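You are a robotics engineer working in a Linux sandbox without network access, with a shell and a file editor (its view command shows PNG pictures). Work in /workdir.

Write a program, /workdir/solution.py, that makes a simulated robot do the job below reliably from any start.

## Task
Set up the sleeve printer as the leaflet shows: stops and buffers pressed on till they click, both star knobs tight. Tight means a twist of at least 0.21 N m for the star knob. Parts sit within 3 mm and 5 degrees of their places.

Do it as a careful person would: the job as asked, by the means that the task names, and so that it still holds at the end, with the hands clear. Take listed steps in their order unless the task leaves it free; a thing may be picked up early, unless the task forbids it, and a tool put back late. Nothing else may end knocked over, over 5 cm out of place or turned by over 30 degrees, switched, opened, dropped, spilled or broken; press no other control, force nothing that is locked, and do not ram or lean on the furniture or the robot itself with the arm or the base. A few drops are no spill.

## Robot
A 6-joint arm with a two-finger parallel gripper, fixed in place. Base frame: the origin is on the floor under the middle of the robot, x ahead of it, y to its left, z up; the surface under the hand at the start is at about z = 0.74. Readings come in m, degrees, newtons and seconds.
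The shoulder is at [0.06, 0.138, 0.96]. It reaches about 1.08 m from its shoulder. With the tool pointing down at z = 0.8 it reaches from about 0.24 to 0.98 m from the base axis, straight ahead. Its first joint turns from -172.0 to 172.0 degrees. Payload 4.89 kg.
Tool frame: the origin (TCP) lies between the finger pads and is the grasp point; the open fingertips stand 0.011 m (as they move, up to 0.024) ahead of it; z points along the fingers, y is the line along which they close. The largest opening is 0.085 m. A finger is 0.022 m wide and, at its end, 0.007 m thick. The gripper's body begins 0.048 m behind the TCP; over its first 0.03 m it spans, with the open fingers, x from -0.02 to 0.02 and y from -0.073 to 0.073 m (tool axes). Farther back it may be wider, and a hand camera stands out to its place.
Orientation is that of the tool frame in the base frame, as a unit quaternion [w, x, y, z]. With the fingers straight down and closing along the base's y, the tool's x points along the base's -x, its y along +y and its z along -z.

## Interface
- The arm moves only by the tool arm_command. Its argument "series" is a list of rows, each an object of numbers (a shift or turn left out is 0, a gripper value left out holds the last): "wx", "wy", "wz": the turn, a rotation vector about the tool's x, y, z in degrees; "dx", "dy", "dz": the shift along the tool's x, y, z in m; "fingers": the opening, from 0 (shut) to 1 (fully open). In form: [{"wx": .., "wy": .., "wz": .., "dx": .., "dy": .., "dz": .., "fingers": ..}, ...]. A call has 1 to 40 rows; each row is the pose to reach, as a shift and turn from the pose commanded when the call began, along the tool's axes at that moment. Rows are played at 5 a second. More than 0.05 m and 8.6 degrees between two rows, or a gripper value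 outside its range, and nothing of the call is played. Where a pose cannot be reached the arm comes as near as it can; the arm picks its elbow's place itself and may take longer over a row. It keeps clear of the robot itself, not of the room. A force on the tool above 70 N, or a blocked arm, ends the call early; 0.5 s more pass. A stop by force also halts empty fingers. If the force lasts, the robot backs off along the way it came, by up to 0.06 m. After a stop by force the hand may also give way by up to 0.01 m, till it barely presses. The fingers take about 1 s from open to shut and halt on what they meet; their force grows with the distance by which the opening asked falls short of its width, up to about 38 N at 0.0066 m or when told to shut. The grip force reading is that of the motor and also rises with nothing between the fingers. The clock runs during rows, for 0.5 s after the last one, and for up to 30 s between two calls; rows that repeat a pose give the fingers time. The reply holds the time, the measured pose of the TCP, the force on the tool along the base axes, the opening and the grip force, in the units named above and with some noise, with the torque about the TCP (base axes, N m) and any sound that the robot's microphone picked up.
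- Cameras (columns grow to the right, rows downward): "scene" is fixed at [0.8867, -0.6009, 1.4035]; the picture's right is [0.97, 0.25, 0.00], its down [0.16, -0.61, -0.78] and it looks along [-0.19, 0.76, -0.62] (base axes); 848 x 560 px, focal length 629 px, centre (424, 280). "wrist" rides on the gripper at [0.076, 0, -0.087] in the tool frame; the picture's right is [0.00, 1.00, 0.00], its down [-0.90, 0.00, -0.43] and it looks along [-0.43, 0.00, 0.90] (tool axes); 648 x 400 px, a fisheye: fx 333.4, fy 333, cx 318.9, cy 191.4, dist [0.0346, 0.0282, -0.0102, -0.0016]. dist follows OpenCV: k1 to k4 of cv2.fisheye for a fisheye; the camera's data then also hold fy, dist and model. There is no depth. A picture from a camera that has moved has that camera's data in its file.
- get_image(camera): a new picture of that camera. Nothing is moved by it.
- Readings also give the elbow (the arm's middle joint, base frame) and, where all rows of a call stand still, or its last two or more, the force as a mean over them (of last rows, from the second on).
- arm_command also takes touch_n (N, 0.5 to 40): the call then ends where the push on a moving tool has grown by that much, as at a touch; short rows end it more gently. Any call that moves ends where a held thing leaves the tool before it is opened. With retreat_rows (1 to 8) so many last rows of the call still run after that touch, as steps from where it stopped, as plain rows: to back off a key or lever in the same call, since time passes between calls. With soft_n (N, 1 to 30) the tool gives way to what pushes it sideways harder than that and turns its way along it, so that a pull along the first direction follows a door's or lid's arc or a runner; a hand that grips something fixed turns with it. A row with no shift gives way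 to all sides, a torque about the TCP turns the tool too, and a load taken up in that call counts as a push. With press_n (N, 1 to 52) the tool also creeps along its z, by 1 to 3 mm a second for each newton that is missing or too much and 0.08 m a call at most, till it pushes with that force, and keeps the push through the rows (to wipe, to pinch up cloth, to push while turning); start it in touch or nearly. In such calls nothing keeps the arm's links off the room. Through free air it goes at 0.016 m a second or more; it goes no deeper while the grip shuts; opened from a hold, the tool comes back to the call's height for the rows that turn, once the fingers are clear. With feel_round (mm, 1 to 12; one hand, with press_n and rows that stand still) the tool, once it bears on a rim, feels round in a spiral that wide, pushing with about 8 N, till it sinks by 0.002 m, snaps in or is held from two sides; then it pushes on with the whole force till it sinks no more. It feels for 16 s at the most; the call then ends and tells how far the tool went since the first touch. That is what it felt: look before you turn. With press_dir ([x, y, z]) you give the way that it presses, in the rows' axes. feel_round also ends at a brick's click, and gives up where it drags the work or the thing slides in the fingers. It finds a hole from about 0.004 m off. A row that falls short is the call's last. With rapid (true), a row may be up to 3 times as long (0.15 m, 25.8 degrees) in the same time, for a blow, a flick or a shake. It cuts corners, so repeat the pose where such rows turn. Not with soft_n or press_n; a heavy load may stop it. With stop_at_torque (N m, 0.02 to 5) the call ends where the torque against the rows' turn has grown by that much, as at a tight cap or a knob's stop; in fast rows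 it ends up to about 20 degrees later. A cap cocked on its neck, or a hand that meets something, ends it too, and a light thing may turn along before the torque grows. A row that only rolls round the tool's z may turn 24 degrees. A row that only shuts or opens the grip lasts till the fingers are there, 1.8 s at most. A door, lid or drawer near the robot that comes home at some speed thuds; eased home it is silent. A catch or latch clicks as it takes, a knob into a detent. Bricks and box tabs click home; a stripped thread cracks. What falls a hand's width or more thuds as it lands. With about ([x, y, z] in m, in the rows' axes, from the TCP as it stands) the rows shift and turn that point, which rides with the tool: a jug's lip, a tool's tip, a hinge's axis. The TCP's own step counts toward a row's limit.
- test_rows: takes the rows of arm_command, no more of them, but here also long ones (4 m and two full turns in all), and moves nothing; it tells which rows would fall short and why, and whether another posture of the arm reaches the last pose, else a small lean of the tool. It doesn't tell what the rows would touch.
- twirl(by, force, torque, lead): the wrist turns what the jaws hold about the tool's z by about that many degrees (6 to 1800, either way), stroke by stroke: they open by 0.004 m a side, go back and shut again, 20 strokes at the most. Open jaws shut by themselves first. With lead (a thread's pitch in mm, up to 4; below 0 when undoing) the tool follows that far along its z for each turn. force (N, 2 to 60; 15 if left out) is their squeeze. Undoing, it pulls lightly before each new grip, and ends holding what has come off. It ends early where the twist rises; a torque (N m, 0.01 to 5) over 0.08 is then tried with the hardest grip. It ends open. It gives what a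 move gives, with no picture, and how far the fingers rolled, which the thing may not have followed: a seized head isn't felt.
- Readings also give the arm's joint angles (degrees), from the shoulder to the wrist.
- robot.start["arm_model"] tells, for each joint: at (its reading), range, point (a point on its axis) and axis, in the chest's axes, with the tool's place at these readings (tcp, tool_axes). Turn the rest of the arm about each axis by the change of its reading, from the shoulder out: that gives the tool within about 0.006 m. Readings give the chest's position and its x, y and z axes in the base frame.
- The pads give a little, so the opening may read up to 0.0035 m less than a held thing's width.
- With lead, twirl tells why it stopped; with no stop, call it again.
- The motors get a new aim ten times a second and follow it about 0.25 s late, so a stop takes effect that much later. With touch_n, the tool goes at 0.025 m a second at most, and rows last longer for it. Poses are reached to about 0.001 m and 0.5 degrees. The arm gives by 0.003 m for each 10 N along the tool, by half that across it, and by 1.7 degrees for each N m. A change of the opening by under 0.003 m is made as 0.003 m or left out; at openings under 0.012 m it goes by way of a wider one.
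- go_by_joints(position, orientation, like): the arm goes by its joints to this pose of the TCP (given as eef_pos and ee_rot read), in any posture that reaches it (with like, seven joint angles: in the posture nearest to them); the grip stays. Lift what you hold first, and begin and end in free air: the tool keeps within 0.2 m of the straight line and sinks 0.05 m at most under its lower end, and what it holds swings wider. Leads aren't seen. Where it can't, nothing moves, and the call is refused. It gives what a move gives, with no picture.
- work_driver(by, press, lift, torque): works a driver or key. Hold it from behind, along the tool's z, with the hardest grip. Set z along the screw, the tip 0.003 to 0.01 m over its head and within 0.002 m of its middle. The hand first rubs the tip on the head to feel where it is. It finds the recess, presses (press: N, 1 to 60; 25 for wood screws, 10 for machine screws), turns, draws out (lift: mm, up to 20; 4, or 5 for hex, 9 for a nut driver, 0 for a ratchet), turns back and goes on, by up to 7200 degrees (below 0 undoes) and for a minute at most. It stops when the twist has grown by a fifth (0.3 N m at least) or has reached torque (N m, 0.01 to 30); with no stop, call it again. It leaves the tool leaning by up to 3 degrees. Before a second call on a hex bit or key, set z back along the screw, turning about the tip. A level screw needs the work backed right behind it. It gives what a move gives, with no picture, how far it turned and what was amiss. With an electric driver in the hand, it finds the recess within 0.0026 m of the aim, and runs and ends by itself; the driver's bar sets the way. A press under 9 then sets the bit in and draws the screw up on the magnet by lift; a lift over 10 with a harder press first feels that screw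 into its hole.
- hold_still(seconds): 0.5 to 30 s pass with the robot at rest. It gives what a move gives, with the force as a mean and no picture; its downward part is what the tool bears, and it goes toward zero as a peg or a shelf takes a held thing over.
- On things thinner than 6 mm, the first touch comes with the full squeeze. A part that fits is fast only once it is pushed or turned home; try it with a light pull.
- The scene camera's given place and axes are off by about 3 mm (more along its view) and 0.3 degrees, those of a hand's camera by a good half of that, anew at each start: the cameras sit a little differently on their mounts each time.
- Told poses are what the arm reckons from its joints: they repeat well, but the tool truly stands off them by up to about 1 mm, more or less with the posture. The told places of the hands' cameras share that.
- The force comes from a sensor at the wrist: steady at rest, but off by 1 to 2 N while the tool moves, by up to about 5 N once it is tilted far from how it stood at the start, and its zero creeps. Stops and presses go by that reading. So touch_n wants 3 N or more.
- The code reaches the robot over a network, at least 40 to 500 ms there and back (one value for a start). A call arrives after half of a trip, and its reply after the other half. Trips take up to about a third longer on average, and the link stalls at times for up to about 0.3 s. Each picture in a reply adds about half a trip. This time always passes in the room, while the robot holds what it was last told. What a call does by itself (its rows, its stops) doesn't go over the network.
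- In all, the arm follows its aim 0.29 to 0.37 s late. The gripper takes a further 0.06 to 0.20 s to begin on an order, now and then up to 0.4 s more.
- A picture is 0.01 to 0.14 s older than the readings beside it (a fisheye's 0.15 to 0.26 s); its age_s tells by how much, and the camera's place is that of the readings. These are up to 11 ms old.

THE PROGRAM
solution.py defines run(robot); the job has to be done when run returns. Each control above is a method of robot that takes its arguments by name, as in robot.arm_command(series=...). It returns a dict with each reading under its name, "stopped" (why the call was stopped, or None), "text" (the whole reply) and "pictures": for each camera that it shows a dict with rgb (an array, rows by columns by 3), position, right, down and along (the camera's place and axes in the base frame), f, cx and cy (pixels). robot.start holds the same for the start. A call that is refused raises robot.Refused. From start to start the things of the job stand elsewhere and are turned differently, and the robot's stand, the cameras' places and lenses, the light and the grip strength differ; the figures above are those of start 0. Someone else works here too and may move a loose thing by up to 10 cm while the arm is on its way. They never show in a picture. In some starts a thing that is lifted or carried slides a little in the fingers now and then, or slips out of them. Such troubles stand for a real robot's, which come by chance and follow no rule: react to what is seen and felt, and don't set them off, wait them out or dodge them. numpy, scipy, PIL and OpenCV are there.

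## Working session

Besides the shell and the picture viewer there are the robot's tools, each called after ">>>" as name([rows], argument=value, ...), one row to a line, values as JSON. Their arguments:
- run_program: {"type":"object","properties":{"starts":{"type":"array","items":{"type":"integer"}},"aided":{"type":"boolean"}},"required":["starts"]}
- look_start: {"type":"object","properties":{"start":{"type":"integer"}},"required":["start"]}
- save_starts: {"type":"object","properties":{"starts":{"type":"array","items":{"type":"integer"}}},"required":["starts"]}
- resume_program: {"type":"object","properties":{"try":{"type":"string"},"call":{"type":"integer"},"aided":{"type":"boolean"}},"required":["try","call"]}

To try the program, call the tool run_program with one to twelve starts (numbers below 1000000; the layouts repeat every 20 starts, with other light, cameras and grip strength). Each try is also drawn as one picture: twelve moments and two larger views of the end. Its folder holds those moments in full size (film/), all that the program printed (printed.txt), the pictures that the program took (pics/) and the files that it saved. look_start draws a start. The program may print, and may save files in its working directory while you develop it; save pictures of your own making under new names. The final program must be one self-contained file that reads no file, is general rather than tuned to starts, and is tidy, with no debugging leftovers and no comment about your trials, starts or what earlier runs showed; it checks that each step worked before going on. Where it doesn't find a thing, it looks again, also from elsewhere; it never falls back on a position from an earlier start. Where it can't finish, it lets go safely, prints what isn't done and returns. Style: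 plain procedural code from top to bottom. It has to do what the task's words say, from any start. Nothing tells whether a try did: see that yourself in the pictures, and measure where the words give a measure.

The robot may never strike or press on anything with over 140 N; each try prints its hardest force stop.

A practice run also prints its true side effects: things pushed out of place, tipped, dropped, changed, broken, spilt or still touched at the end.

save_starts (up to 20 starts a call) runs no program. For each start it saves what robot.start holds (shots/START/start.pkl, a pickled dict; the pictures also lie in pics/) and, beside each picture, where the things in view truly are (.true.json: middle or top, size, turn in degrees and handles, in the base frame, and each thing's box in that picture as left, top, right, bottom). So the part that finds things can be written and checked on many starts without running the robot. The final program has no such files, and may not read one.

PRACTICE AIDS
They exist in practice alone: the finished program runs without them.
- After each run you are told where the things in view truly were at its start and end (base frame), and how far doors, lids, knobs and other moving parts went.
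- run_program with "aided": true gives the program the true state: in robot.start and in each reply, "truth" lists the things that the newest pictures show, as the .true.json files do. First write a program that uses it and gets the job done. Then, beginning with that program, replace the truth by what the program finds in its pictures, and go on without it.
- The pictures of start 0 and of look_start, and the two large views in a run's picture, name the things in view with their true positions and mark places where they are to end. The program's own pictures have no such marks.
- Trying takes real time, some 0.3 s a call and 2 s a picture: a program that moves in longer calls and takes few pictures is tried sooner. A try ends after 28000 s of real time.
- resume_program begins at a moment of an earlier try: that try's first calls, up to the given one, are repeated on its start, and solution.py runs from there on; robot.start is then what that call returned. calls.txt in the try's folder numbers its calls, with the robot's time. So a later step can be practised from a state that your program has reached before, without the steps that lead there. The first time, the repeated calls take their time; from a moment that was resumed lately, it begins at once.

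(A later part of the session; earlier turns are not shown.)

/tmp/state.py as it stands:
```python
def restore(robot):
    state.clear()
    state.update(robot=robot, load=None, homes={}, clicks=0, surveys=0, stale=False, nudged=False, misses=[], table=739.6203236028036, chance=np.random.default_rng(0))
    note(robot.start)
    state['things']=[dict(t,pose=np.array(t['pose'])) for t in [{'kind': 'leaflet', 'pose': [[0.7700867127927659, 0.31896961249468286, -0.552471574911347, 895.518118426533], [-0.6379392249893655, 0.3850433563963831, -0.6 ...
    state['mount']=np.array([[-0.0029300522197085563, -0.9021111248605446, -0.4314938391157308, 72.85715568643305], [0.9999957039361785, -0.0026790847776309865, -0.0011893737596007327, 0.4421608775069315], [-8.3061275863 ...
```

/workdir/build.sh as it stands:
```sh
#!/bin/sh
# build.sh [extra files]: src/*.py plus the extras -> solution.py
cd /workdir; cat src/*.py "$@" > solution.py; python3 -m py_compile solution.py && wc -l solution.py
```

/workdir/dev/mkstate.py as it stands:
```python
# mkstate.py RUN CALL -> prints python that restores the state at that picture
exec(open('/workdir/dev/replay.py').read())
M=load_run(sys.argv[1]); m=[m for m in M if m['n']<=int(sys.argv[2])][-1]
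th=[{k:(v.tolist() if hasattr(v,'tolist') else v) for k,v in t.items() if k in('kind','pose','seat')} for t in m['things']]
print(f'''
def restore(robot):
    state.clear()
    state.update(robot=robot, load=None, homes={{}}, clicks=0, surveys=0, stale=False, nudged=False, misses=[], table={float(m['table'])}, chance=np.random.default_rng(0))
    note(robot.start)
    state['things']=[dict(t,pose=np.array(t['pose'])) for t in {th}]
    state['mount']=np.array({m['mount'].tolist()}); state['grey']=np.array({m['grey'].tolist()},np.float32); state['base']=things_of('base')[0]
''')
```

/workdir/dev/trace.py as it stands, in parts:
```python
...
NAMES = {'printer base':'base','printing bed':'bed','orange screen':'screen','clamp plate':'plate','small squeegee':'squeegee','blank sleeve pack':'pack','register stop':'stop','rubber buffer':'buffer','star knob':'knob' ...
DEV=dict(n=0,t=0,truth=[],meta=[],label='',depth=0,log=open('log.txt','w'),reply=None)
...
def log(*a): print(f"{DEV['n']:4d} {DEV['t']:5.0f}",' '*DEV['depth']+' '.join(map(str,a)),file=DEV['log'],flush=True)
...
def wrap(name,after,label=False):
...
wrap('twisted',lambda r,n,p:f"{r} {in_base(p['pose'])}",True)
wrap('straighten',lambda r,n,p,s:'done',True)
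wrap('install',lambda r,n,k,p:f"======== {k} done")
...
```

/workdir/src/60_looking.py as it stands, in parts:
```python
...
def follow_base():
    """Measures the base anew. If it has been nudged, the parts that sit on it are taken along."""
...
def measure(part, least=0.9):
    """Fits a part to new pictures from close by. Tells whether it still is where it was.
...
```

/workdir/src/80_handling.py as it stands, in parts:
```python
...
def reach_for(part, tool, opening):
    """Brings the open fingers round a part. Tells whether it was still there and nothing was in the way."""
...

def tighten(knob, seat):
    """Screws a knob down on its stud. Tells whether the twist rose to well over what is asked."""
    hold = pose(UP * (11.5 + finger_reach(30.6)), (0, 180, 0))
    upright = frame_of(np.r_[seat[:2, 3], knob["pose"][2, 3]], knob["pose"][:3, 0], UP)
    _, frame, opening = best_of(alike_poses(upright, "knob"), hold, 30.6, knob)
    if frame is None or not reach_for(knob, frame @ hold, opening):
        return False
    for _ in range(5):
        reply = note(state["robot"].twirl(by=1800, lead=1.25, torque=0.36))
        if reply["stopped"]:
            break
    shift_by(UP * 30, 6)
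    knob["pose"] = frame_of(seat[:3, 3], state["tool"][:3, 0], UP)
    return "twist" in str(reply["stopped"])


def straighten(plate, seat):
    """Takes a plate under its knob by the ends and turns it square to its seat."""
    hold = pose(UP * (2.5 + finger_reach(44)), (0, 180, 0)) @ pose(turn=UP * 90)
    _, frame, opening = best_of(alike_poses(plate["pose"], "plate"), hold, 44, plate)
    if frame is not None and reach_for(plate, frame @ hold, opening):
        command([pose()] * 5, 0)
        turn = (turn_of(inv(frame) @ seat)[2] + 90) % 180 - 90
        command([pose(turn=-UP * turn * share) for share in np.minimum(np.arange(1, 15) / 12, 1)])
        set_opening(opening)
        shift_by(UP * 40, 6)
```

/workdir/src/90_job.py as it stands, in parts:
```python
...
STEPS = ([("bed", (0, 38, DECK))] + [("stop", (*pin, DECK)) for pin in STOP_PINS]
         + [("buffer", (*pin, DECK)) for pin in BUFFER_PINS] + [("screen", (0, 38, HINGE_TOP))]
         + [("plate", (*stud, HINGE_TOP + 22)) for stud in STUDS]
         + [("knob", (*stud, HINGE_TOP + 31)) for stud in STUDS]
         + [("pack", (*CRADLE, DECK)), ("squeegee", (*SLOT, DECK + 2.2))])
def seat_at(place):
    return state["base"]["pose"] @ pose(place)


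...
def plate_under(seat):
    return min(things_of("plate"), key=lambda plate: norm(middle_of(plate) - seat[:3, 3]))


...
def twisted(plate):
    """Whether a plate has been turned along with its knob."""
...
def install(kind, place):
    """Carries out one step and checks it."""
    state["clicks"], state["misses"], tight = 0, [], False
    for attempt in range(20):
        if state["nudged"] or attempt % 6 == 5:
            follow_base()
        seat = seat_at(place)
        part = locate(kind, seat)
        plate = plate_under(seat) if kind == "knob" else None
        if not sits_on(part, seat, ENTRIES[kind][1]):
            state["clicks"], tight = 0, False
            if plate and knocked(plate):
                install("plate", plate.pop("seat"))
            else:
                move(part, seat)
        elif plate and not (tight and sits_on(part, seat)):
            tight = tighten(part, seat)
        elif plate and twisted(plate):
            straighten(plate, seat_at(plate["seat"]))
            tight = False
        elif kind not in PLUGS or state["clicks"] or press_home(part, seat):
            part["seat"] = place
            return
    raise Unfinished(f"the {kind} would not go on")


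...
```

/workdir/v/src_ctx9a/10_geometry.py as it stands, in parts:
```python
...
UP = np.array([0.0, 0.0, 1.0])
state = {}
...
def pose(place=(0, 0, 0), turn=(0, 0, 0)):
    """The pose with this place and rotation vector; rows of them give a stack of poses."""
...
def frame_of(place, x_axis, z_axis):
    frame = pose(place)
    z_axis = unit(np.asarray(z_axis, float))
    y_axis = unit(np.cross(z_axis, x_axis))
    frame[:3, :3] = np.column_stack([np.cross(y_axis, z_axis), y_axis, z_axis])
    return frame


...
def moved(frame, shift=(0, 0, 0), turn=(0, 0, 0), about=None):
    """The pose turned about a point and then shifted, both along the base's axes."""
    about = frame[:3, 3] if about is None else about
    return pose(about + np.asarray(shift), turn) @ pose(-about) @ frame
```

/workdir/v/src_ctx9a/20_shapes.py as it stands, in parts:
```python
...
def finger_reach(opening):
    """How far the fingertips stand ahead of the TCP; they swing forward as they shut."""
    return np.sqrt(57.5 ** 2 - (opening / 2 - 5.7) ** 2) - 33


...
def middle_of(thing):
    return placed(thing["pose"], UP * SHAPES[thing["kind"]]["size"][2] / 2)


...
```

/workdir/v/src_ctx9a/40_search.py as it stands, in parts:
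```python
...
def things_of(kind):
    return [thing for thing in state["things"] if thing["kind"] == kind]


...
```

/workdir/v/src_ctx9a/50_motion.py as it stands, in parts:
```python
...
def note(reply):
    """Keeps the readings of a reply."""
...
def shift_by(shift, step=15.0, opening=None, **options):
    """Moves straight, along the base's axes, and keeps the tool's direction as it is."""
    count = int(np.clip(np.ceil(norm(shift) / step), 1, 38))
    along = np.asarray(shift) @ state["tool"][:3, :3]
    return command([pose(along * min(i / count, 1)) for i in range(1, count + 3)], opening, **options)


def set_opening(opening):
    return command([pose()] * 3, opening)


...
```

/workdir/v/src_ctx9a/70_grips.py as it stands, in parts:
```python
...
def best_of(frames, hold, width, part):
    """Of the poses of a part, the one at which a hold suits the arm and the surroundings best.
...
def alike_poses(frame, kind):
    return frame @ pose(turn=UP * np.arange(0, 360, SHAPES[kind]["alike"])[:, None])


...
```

```bash
cd /workdir && grep -v "other" runs/039_start495/log.txt | sed -E 's/ +/ /g' | cut -c1-260 | head -90; cat runs/039_start495/printed.txt
```

```text
 8 1885 twisted True [ 90.9 100.8 70.3][-0. -0. 4.3] 
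 8 1885 truth [([0.508, 0.249, 0.814], 45.0), ([0.636, 0.376, 0.814], 49.0)] [([0.635, 0.375, 0.83], 127.0), ([0.507, 0.249, 0.83], -95.0)]
 16 1908 cmd 5 0 [2.3, 0.9, -1.1] [-0.26, 0.09, 0.1] 0.0439 None
 17 1911 cmd 14 None [2.1, 0.6, -1.1] [-0.11, 0.32, 1.14] 0.0449 None
 18 1913 cmd 3 56 [0.0, 1.0, -1.6] [-0.15, 0.01, 0.01] 0.0564 None
 19 1916 cmd 9 None [-0.1, 0.3, -1.7] [-0.04, -0.02, 0.0] 0.0564 None
 19 1916 straighten done 
 28 1936 twisted True [ 90.7 100.9 70.4][-0. -0. 4.] 
 28 1936 truth [([0.508, 0.249, 0.814], 45.0), ([0.636, 0.376, 0.814], 49.0)] [([0.635, 0.375, 0.83], 127.0), ([0.507, 0.249, 0.83], -95.0)]
 36 1955 refitted knob views 3 ok True sup 1.72 share 0.89 n 160 col 0.77 moved 0.6 
 36 1955 measure knob True [635.7 374.4 829.9] tilt 0.0 err [ 0.7 -0.6 -0.1] yaw 0.5 tilt 0.0/0 
 41 1979 > twirl {'by': 1800, 'lead': 1.25, 'torque': 0.36} z 0.8522 F [0.1, 0.3, -1.9] T [-0.05, 0.02, 0.0] w 0.0428 fingers rolled: 0.0 | strokes: 2 | stopped: the twist at the wrist rose to the torque asked for
 42 1982 tighten True 
 51 2004 twisted True [ 90.6 100.7 70.2][-0. -0. 4.4] 
 51 2004 truth [([0.508, 0.249, 0.814], 45.0), ([0.636, 0.376, 0.814], 49.0)] [([0.635, 0.375, 0.83], 124.0), ([0.507, 0.249, 0.83], -95.0)]
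 58 2024 cmd 5 0 [-1.2, -0.9, 1.2] [-0.06, 0.31, -0.04] 0.0439 None
 59 2028 cmd 14 None [1.5, 4.2, -1.3] [-0.04, 0.11, 1.19] 0.0449 None
 60 2030 cmd 3 56 [-0.2, 0.4, -1.2] [-0.07, -0.01, 0.03] 0.0564 None
 61 2033 cmd 9 None [0.5, 0.0, -1.7] [-0.01, 0.09, -0.01] 0.0564 None
 61 2033 straighten done 
 70 2053 twisted True [ 90.8 100.5 70.3][-0. -0. 4.1] 
 70 2053 truth [([0.508, 0.249, 0.814], 45.0), ([0.636, 0.376, 0.814], 49.0)] [([0.635, 0.375, 0.83], 124.0), ([0.507, 0.249, 0.83], -95.0)]
 78 2071 refitted knob views 3 ok True sup 1.64 share 0.85 n 162 col 0.74 moved 0.8 
 78 2071 measure knob True [635.7 374.4 830.1] tilt 0.0 err [ 0.7 -0.6 0.1] yaw 0.5 tilt 0.0/0 
 83 2096 > twirl {'by': 1800, 'lead': 1.25, 'torque': 0.36} z 0.8533 F [0.6, 0.5, -0.9] T [-0.05, 0.1, 0.0] w 0.0428 fingers rolled: 0.0 | strokes: 2 | stopped: the twist at the wrist rose to the torque asked for
 84 2098 tighten True 
 93 2120 twisted True [ 90.7 100.6 70.1][-0. -0. 4.2] 
 93 2120 truth [([0.508, 0.249, 0.814], 45.0), ([0.636, 0.376, 0.814], 49.0)] [([0.635, 0.375, 0.83], 120.0), ([0.507, 0.249, 0.83], -95.0)]
 101 2142 cmd 5 0 [1.5, 1.6, -0.6] [-0.32, -0.02, 0.1] 0.0439 None
 102 2146 cmd 14 None [0.8, 0.1, -1.5] [0.01, -0.23, 1.14] 0.0449 None
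 103 2148 cmd 3 56 [-0.4, 0.8, -1.5] [-0.13, -0.05, 0.0] 0.0564 None
 104 2150 cmd 9 None [-0.4, 0.0, -1.9] [0.02, -0.05, -0.01] 0.0564 None
 104 2150 straighten done 
 113 2171 twisted True [ 90.9 100.6 70.3][-0. -0. 4.3] 
 113 2171 truth [([0.508, 0.249, 0.814], 45.0), ([0.636, 0.376, 0.814], 49.0)] [([0.635, 0.375, 0.83], 120.0), ([0.507, 0.249, 0.83], -95.0)]
 121 2189 refitted knob views 3 ok True sup 1.59 share 0.85 n 163 col 0.73 moved 0.4 
 121 2189 measure knob True [635.8 374.4 829.6] tilt 0.0 err [ 0.8 -0.6 -0.4] yaw 0.3 tilt 0.0/0 
 127 2216 > twirl {'by': 1800, 'lead': 1.25, 'torque': 0.36} z 0.8527 F [-0.4, 1.0, -0.7] T [-0.14, -0.06, 0.01] w 0.0428 fingers rolled: 0.0 | strokes: 2 | stopped: the twist at the wrist rose to the torque asked for
 128 2218 tighten True 
 135 2233 cmd 5 0 [1.9, 1.7, -0.7] [-0.24, -0.11, 0.15] 0.0439 None
 136 2237 cmd 14 None [1.6, 0.1, -0.6] [-0.08, 0.3, 0.7] 0.0501 None
 137 2239 cmd 3 56 [0.0, 0.3, -1.3] [-0.06, -0.02, 0.01] 0.0564 None
 138 2241 cmd 9 None [0.0, 0.1, -1.0] [-0.02, 0.01, -0.03] 0.0564 None
 138 2241 straighten done 
 147 2261 twisted False [-89.8 100.1 70.2][-0. -0. 0.8] 
 147 2261 truth [([0.508, 0.249, 0.814], 45.0), ([0.636, 0.376, 0.814], 49.0)] [([0.635, 0.375, 0.83], 117.0), ([0.507, 0.249, 0.83], -95.0)]
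 171 2328 follow_base now [642.2 239.7 739.6][-0.1 0. 44.5] [642.18, 239.65] 44.50 
 171 2328 truth [([0.642, 0.24, 0.765], 45.0)]
 200 2413 follow_base now [639.9 242.2 739.6][-0.1 0. 45.3] [639.89, 242.21] 45.29 
 200 2413 truth [([0.64, 0.243, 0.765], 45.0)]
 209 2436 refitted pack views 3 ok True sup 1.62 share 0.91 n 348 col 0.47 moved 0.5 
 209 2436 measure pack True [ 890.7 -133.9 755.9] tilt 0.4 err [-0.3 -0.9 -0.1] yaw 0.1 tilt 0.4/0 
 209 2436 plan_move tip [0. 0. 3.] w 44 open 56 lean 0/0 roll -24/-45 to [-52. -94. 27.4] 
 218 2461 pick True w 43.9 F [0.3, 0.7, -2.9] off [0.5 0. 0.3][-0. -0.1 0. ] first 0.91 
 230 2484 slide pack True [-0. -0. 0.] -0.0 err [-0.1 -0.6 0.3] yaw 0.2 tilt 0.1/1
 231 2488 > arm_command {'touch_n': 5} z 0.7923 F [-1.0, 0.4, -0.9] T [-0.07, -0.13, 0.0] w 0.0439 stopped in row 13: the force on the tool changed by as much as was asked; the commanded pose now lies on the row's line, as far along as the tool got
 231 2488 let_go at [ 0.1 0.3 -0.4][ 0.1 -0. -0.1] F [-1.0, 0.4, -0.9]
 233 2492 insert True 
 242 2514 refitted pack views 3 ok True sup 1.64 share 0.90 n 330 col 0.56 moved 0.6 
 242 2514 measure pack True [670.3 139.3 776.7] tilt 0.2 err [ 0.3 -0.7 -0.3] yaw 0.2 tilt 0.2/0 
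 242 2514 sits_on True [ 0.3 -0.1 -0.5][-0.1 -0. -0.1] 
 242 2514 install ======== pack done 
 250 2533 refitted squeegee views 3 ok True sup 1.71 share 0.81 n 240 col 0.81 moved 1.4 
 250 2533 measure squeegee True [922.8 144. 787.2] tilt 0.2 err [-0.2 -1. -0.8] yaw -0.2 tilt 0.2/0 
 250 2533 plan_move tip [ 0. 0. 49.] w 17 open 29 lean 0/0 roll 46/-35 to [120. -94. 29.6] 
 259 2556 pick True w 16.8 F [0.5, 0.1, -2.2] off [ 0.1 -0. 0.2][ 0. 0.1 -0. ] first 0.67 
 269 2576 slide squeegee True [-0. 0. 0.1] -0.0 err [ 0.1 -0.7 -0.8] yaw 0.0 tilt 0.3/0
 270 2580 > arm_command {'touch_n': 5} z 0.8428 F [0.1, 0.5, -0.3] T [-0.04, -0.04, 0.0] w 0.0168 stopped in row 19: the force on the tool changed by as much as was asked; the commanded pose now lies on the row's line, as far along as the tool got
 270 2580 let_go at [-0.1 -0.3 -0.2][ 0.1 -0. -0.3] F [0.1, 0.5, -0.3]
 272 2584 insert True 
 281 2606 refitted squeegee views 3 ok True sup 1.65 share 0.78 n 235 col 0.82 moved 0.6 
 281 2606 measure squeegee True [790.7 261. 808.3] tilt 0.6 err [-0.3 -1. -0.7] yaw -0.1 tilt 0.6/0 
 281 2606 sits_on True [-0.5 0.4 -0. ][ 0.7 -0.2 -0.3] 
 281 2606 install ======== squeegee done 
 281 2606 end; real 595 cpu 17
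```

```bash
cd /workdir && python3 - <<'E'
p='src/80_handling.py'; s=open(p).read()
old=s[s.index('def tighten(knob, seat):'):s.index('def straighten(')]
s=s.replace(old,'''def reach_for_knob(knob, seat):
    hold = pose(UP * (11.5 + finger_reach(30.6)), (0, 180, 0))
    upright = frame_of(np.r_[seat[:2, 3], knob["pose"][2, 3]], knob["pose"][:3, 0], UP)
    _, frame, opening = best_of(alike_poses(upright, "knob"), hold, 30.6, knob)
    return frame is not None and reach_for(knob, frame @ hold, opening)


def tighten(knob, seat):
    """Screws a knob down on its stud. Tells whether the twist rose to well over what is asked."""
    if not reach_for_knob(knob, seat):
        return False
    for _ in range(5):
        reply = note(state["robot"].twirl(by=1800, lead=1.25, torque=0.36))
        if reply["stopped"]:
            break
    shift_by(UP * 30, 6)
    knob["pose"] = frame_of(seat[:3, 3], state["tool"][:3, 0], UP)
    return "twist" in str(reply["stopped"])


def slacken(knob, seat):
    """Undoes a knob by a turn. Tells whether it came loose."""
    if not reach_for_knob(knob, seat):
        return False
    reply = note(state["robot"].twirl(by=-360, lead=-1.25, torque=0.8))
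    set_opening(43)
    shift_by(UP * 30, 6)
    knob["pose"] = frame_of(seat[:3, 3] + UP * 1.25, state["tool"][:3, 0], UP)
    return not reply["stopped"]


''')
s=s.replace('"""Takes a plate under its knob by the ends and turns it square to its seat."""','"""Takes a plate under a slack knob by its ends and turns it square to its seat."""')
s=s.replace('''        command([pose(turn=-UP * turn * share) for share in np.minimum(np.arange(1, 15) / 12, 1)])
''','''        command([pose(turn=-UP * turn * min(i / 12, 1)) for i in range(1, 15)], stop_at_torque=0.6)
''')
open(p,'w').write(s)
p='src/90_job.py'; s=open(p).read()
s=s.replace('''            straighten(plate, seat_at(plate["seat"]))
            tight = False
''','''            tight = False
            if slacken(part, seat):
                straighten(plate, seat_at(plate["seat"]))
''')
open(p,'w').write(s)
p='dev/trace.py'; s=open(p).read()
s=s.replace("wrap('straighten',","wrap('slacken',lambda r,n,p,s:str(r),True)\nwrap('straighten',")
open(p,'w').write(s)
E
cat > /tmp/test.py <<'E'
def _run(robot):
    restore(robot)
    def tr(name): return [(t['centre'],t['yaw']) for t in DEV['truth'] if NAMES.get(t['name'])==name]
    for place in (STEPS[10][1],STEPS[9][1]):
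        seat=seat_at(place); plate=plate_under(seat); knob=min(things_of('knob'),key=lambda k:norm(middle_of(k)-seat[:3,3]))
        knob.pop('seat',None)
        if place==STEPS[9][1]:
            measure(knob); slacken(knob,seat); straighten(plate,moved(seat_at(plate['seat']),turn=UP*-25)); measure(knob); log('truth',tr('plate'),tr('knob'))
        install('knob',place); log('truth',tr('plate'),tr('knob'))
_cmd=command
def command(changes,opening=None,**o):
    r=_cmd(changes,opening,**o)
    if DEV['label'].startswith('straighten'): log('cmd',len(changes),opening,r['force'],r['wrist_torque'],r['width'],r['stopped'])
    return r
E
ls /tmp/state.py || python3 dev/mkstate.py 038_start495 596 > /tmp/state.py
awk 'length>110{print FILENAME": "FNR}' src/*.py; ./build.sh dev/trace.py /tmp/state.py /tmp/test.py
```

```text
/tmp/state.py
1835 solution.py
```

>>> resume_program(try="038_start495", call=596, aided=true)

```text
start 495: the program ran to its end; ended at 2566 s after 193 calls; force stops 0; side effects: none; picture: runs/040_start495/film.png
truly, at the start (base frame, m): printer base middle [0.642, 0.24, 0.765], turned 45.0 degrees; printing bed middle [0.487, 0.458, 0.755], turned 54.0 degrees; orange screen middle [0.341, 0.584, 0.757], turned -146.0 degrees; clamp plate middle [0.869, 0.121, 0.75], turned 102.0 degrees; clamp plate middle [0.865, 0.016, 0.75], turned -45.0 degrees; small squeegee middle [0.923, 0.145, 0.788], turned -45.0 degrees; blank sleeve pack middle [0.891, -0.133, 0.756], turned -174.0 degrees; register stop middle [0.75, 0.03, 0.755], turned -36.0 degrees; register stop middle [0.781, -0.063, 0.755], turned 109.0 degrees; register stop middle [0.837, -0.011, 0.755], turned 114.0 degrees; rubber buffer middle [0.707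, 0.041, 0.753], turned 54.0 degrees; rubber buffer middle [0.743, -0.042, 0.756], turned 137.0 degrees; star knob middle [1.006, 0.004, 0.758], turned 107.0 degrees; star knob middle [0.776, -0.005, 0.758], turned -47.0 degrees
truly, at the end (base frame, m): printer base middle [0.642, 0.24, 0.765], turned 45.0 degrees; orange screen middle [0.615, 0.267, 0.798], turned 45.0 degrees; clamp plate middle [0.508, 0.249, 0.814], turned 44.0 degrees; clamp plate middle [0.636, 0.376, 0.814], turned 45.0 degrees; small squeegee middle [0.923, 0.145, 0.788], turned -45.0 degrees; blank sleeve pack middle [0.891, -0.133, 0.756], turned -174.0 degrees; register stop middle [0.515, 0.168, 0.777], turned 19.0 degrees; rubber buffer middle [0.57, 0.135, 0.777], turned 103.0 degrees; rubber buffer middle [0.748, 0.311, 0.777], turned 167.0 degrees; star knob middle [0.635, 0.375, 0.83], turned 145.0 degrees; star knob middle [0.507, 0.249, 0.83], turned -101.0 degrees; hinge plate middle [0.563, 0.321, 0.787], turned to -0.0 degrees (shut 0.0, open 100.0); screen board middle [0.412, 0.512, 0.743], turned -36.0 degrees; press parts board middle [0.877, 0.021, 0.754], turned -45.0 degrees
truly, parts that move: hinge plate turns from 0 (shut) to 100 (open) degrees: -0 at the start, -0 to -0 on the way, -0 at the end
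```

```bash
cd /workdir && grep -v "other" runs/040_start495/log.txt | sed -E 's/ +/ /g' | cut -c1-260 | head -90; cat runs/040_start495/printed.txt
```

```text
 8 1885 refitted knob views 3 ok True sup 1.67 share 0.83 n 161 col 0.76 moved 1.1 
 8 1885 measure knob True [635.5 374.3 830.3] tilt 0.0 err [ 0.5 -0.7 0.3] yaw 0.4 tilt 0.0/0 
 8 1885 sits_on True [-0.4 0.1 1. ][ 0.1 0.1 -97.1] 
 13 1911 > twirl {'by': 1800, 'lead': 1.25, 'torque': 0.36} z 0.8544 F [0.4, 0.7, -1.5] T [-0.09, 0.09, 0.01] w 0.0428 fingers rolled: 0.0 | strokes: 2 | stopped: the twist at the wrist rose to the torque asked for
 14 1913 tighten True 
 23 1936 refitted knob views 3 ok True sup 1.61 share 0.82 n 162 col 0.71 moved 0.8 
 23 1936 measure knob True [635.8 374.4 830.1] tilt 0.0 err [ 0.8 -0.6 0.1] yaw -0.4 tilt 0.0/0 
 23 1936 sits_on True [-0.1 -0.1 0.8][ -0. -0.2 139.1] 
 23 1936 sits_on True [-0.1 -0.1 0.8][ -0. -0.2 139.1] 
 31 1953 twisted True [ 90.7 100.8 70. ][-0. -0. 4.3] 
 36 2005 > twirl {'by': -360, 'lead': -1.25, 'torque': 0.8} z 0.8558 F [-0.8, 0.8, -2.0] T [-0.1, -0.09, -0.01] w 0.0436 fingers rolled: -360.0 | strokes: 4
 38 2009 slacken True 
 43 2020 cmd 5 0 [-0.5, 0.1, -0.9] [-0.05, -0.05, 0.02] 0.0439 None
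 44 2024 cmd 14 None [-0.1, 0.2, 1.6] [-0.05, 0.02, 0.01] 0.0439 None
 45 2026 cmd 3 56 [-0.4, 0.4, -1.1] [-0.05, -0.03, 0.0] 0.056 None
 46 2028 cmd 9 None [-0.3, 0.2, -1.6] [-0.02, -0.03, -0.02] 0.056 None
 46 2028 straighten done 
 55 2049 refitted knob views 3 ok True sup 1.65 share 0.87 n 162 col 0.76 moved 0.9 
 55 2049 measure knob True [635.8 374.4 831.5] tilt 0.0 err [ 0.8 -0.6 -0.5] yaw 0.8 tilt 0.0/0 
 55 2049 sits_on True [-0.2 -0.1 2.2][ -0. -0.2 139.3] 
 60 2100 > twirl {'by': 1800, 'lead': 1.25, 'torque': 0.36} z 0.8543 F [0.5, 0.8, -1.4] T [-0.14, 0.1, 0.02] w 0.0436 fingers rolled: 331.0 | strokes: 5 | stopped: the twist at the wrist rose to the torque asked for
 61 2102 tighten True 
 70 2125 refitted knob views 3 ok True sup 1.67 share 0.87 n 159 col 0.73 moved 0.8 
 70 2125 measure knob True [635.7 374.5 830.1] tilt 0.0 err [ 0.7 -0.5 0.1] yaw -0.1 tilt 0.0/0 
 70 2125 sits_on True [-0.2 0.1 0.8][ -0. -0.2 160.4] 
 70 2125 sits_on True [-0.2 0.1 0.8][ -0. -0.2 160.4] 
 78 2142 twisted False [ 90.5 100.6 70.4][ 0. 0. -0.2] 
 78 2142 install ======== knob done 
 78 2142 truth [([0.508, 0.249, 0.814], 45.0), ([0.636, 0.376, 0.814], 45.0)] [([0.635, 0.375, 0.83], 145.0), ([0.507, 0.249, 0.83], -95.0)]
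 86 2162 refitted knob views 3 ok True sup 1.67 share 0.85 n 157 col 0.74 moved 0.3 
 86 2162 measure knob True [507.6 247.8 830.2] tilt 0.0 err [ 0.6 -1.2 0.2] yaw -0.4 tilt 0.0/0 
 92 2214 > twirl {'by': -360, 'lead': -1.25, 'torque': 0.8} z 0.8548 F [-0.1, 0.4, -1.0] T [-0.06, 0.0, -0.02] w 0.0436 fingers rolled: -360.0 | strokes: 4
 94 2218 slacken True 
 99 2231 cmd 5 0 [-0.9, 0.0, -0.9] [0.0, -0.09, 0.01] 0.0439 None
 100 2235 cmd 14 None [-0.5, 0.4, -1.5] [-0.01, -0.05, 0.02] 0.0439 None
 101 2236 cmd 3 56 [-0.2, 0.5, -1.2] [-0.04, -0.02, 0.01] 0.056 None
 102 2239 cmd 9 None [-0.6, 0.7, -1.8] [-0.09, -0.07, -0.01] 0.056 None
 102 2239 straighten done 
 111 2259 refitted knob views 3 ok True sup 1.61 share 0.84 n 156 col 0.72 moved 1.0 
 111 2259 measure knob True [507.7 247.7 831.4] tilt 0.0 err [ 0.7 -1.3 -0.6] yaw -0.2 tilt 0.0/0 
 111 2259 truth [([0.508, 0.249, 0.814], 20.0), ([0.636, 0.376, 0.814], 45.0)] [([0.635, 0.375, 0.83], 145.0), ([0.507, 0.249, 0.832], -96.0)]
 119 2277 refitted knob views 3 ok True sup 1.62 share 0.85 n 155 col 0.75 moved 0.2 
 119 2277 measure knob True [507.5 247.7 831.4] tilt 0.0 err [ 0.5 -1.3 -0.6] yaw -0.1 tilt 0.0/0 
 119 2277 sits_on True [-0.4 -0.5 1.9][ -0. -0.2 159.4] 
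 125 2329 > twirl {'by': 1800, 'lead': 1.25, 'torque': 0.36} z 0.8546 F [-0.2, 0.7, -1.4] T [-0.08, -0.03, 0.0] w 0.0436 fingers rolled: 341.0 | strokes: 5 | stopped: the twist at the wrist rose to the torque asked for
 126 2331 tighten True 
 135 2353 refitted knob views 3 ok True sup 1.61 share 0.83 n 159 col 0.72 moved 1.1 
 135 2353 measure knob True [507.4 247.6 830.3] tilt 0.0 err [ 0.4 -1.4 0.3] yaw -0.3 tilt 0.0/0 
 135 2353 sits_on True [-0.6 -0.5 0.8][ -0. -0.2 160.2] 
 135 2353 sits_on True [-0.6 -0.5 0.8][ -0. -0.2 160.2] 
 143 2371 twisted True [-89.5 100.2 70.5][ 0. 0.1 -24.9] 
 148 2422 > twirl {'by': -360, 'lead': -1.25, 'torque': 0.8} z 0.8557 F [-0.3, 0.5, -1.3] T [-0.08, -0.04, 0.01] w 0.0436 fingers rolled: -360.0 | strokes: 4
 150 2426 slacken True 
 158 2444 cmd 5 0 [-0.1, 0.3, -1.2] [-0.05, -0.02, 0.01] 0.0439 None
 159 2448 cmd 14 None [0.2, 0.4, -1.4] [-0.06, 0.01, 0.0] 0.0439 None
 160 2450 cmd 3 56 [-0.3, 0.6, -1.1] [-0.08, -0.04, 0.01] 0.056 None
 161 2452 cmd 9 None [0.3, 0.1, -1.2] [-0.01, 0.05, -0.01] 0.056 None
 161 2452 straighten done 
 170 2473 refitted knob views 3 ok True sup 1.65 share 0.87 n 159 col 0.75 moved 1.0 
 170 2473 measure knob True [507.6 247.5 831.2] tilt 0.0 err [ 0.6 -1.5 -0.8] yaw -0.2 tilt 0.0/0 
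 170 2473 sits_on True [-0.5 -0.7 1.7][ -0. -0.2 160.3] 
 175 2523 > twirl {'by': 1800, 'lead': 1.25, 'torque': 0.36} z 0.8546 F [0.0, 0.7, -0.5] T [-0.09, 0.0, 0.02] w 0.0436 fingers rolled: 361.0 | strokes: 5 | stopped: the twist at the wrist rose to the torque asked for
 176 2525 tighten True 
 185 2548 refitted knob views 3 ok True sup 1.62 share 0.86 n 155 col 0.74 moved 0.9 
 185 2548 measure knob True [507.8 247.8 830. ] tilt 0.0 err [ 0.8 -1.2 -0. ] yaw 0.5 tilt 0.0/0 
 185 2548 sits_on True [-0.2 -0.7 0.4][ -0. -0.2 155. ] 
 185 2548 sits_on True [-0.2 -0.7 0.4][ -0. -0.2 155. ] 
 193 2566 twisted False [-89.8 100.1 70.2][-0. -0. 0.1] 
 193 2566 install ======== knob done 
 193 2566 truth [([0.508, 0.249, 0.814], 44.0), ([0.636, 0.376, 0.814], 45.0)] [([0.635, 0.375, 0.83], 145.0), ([0.507, 0.249, 0.83], -101.0)]
 193 2566 end; real 606 cpu 11
```

```bash
cd /workdir && cp -r src v/src_ctx9b && ./build.sh dev/trace.py
```

```text
1813 solution.py
```

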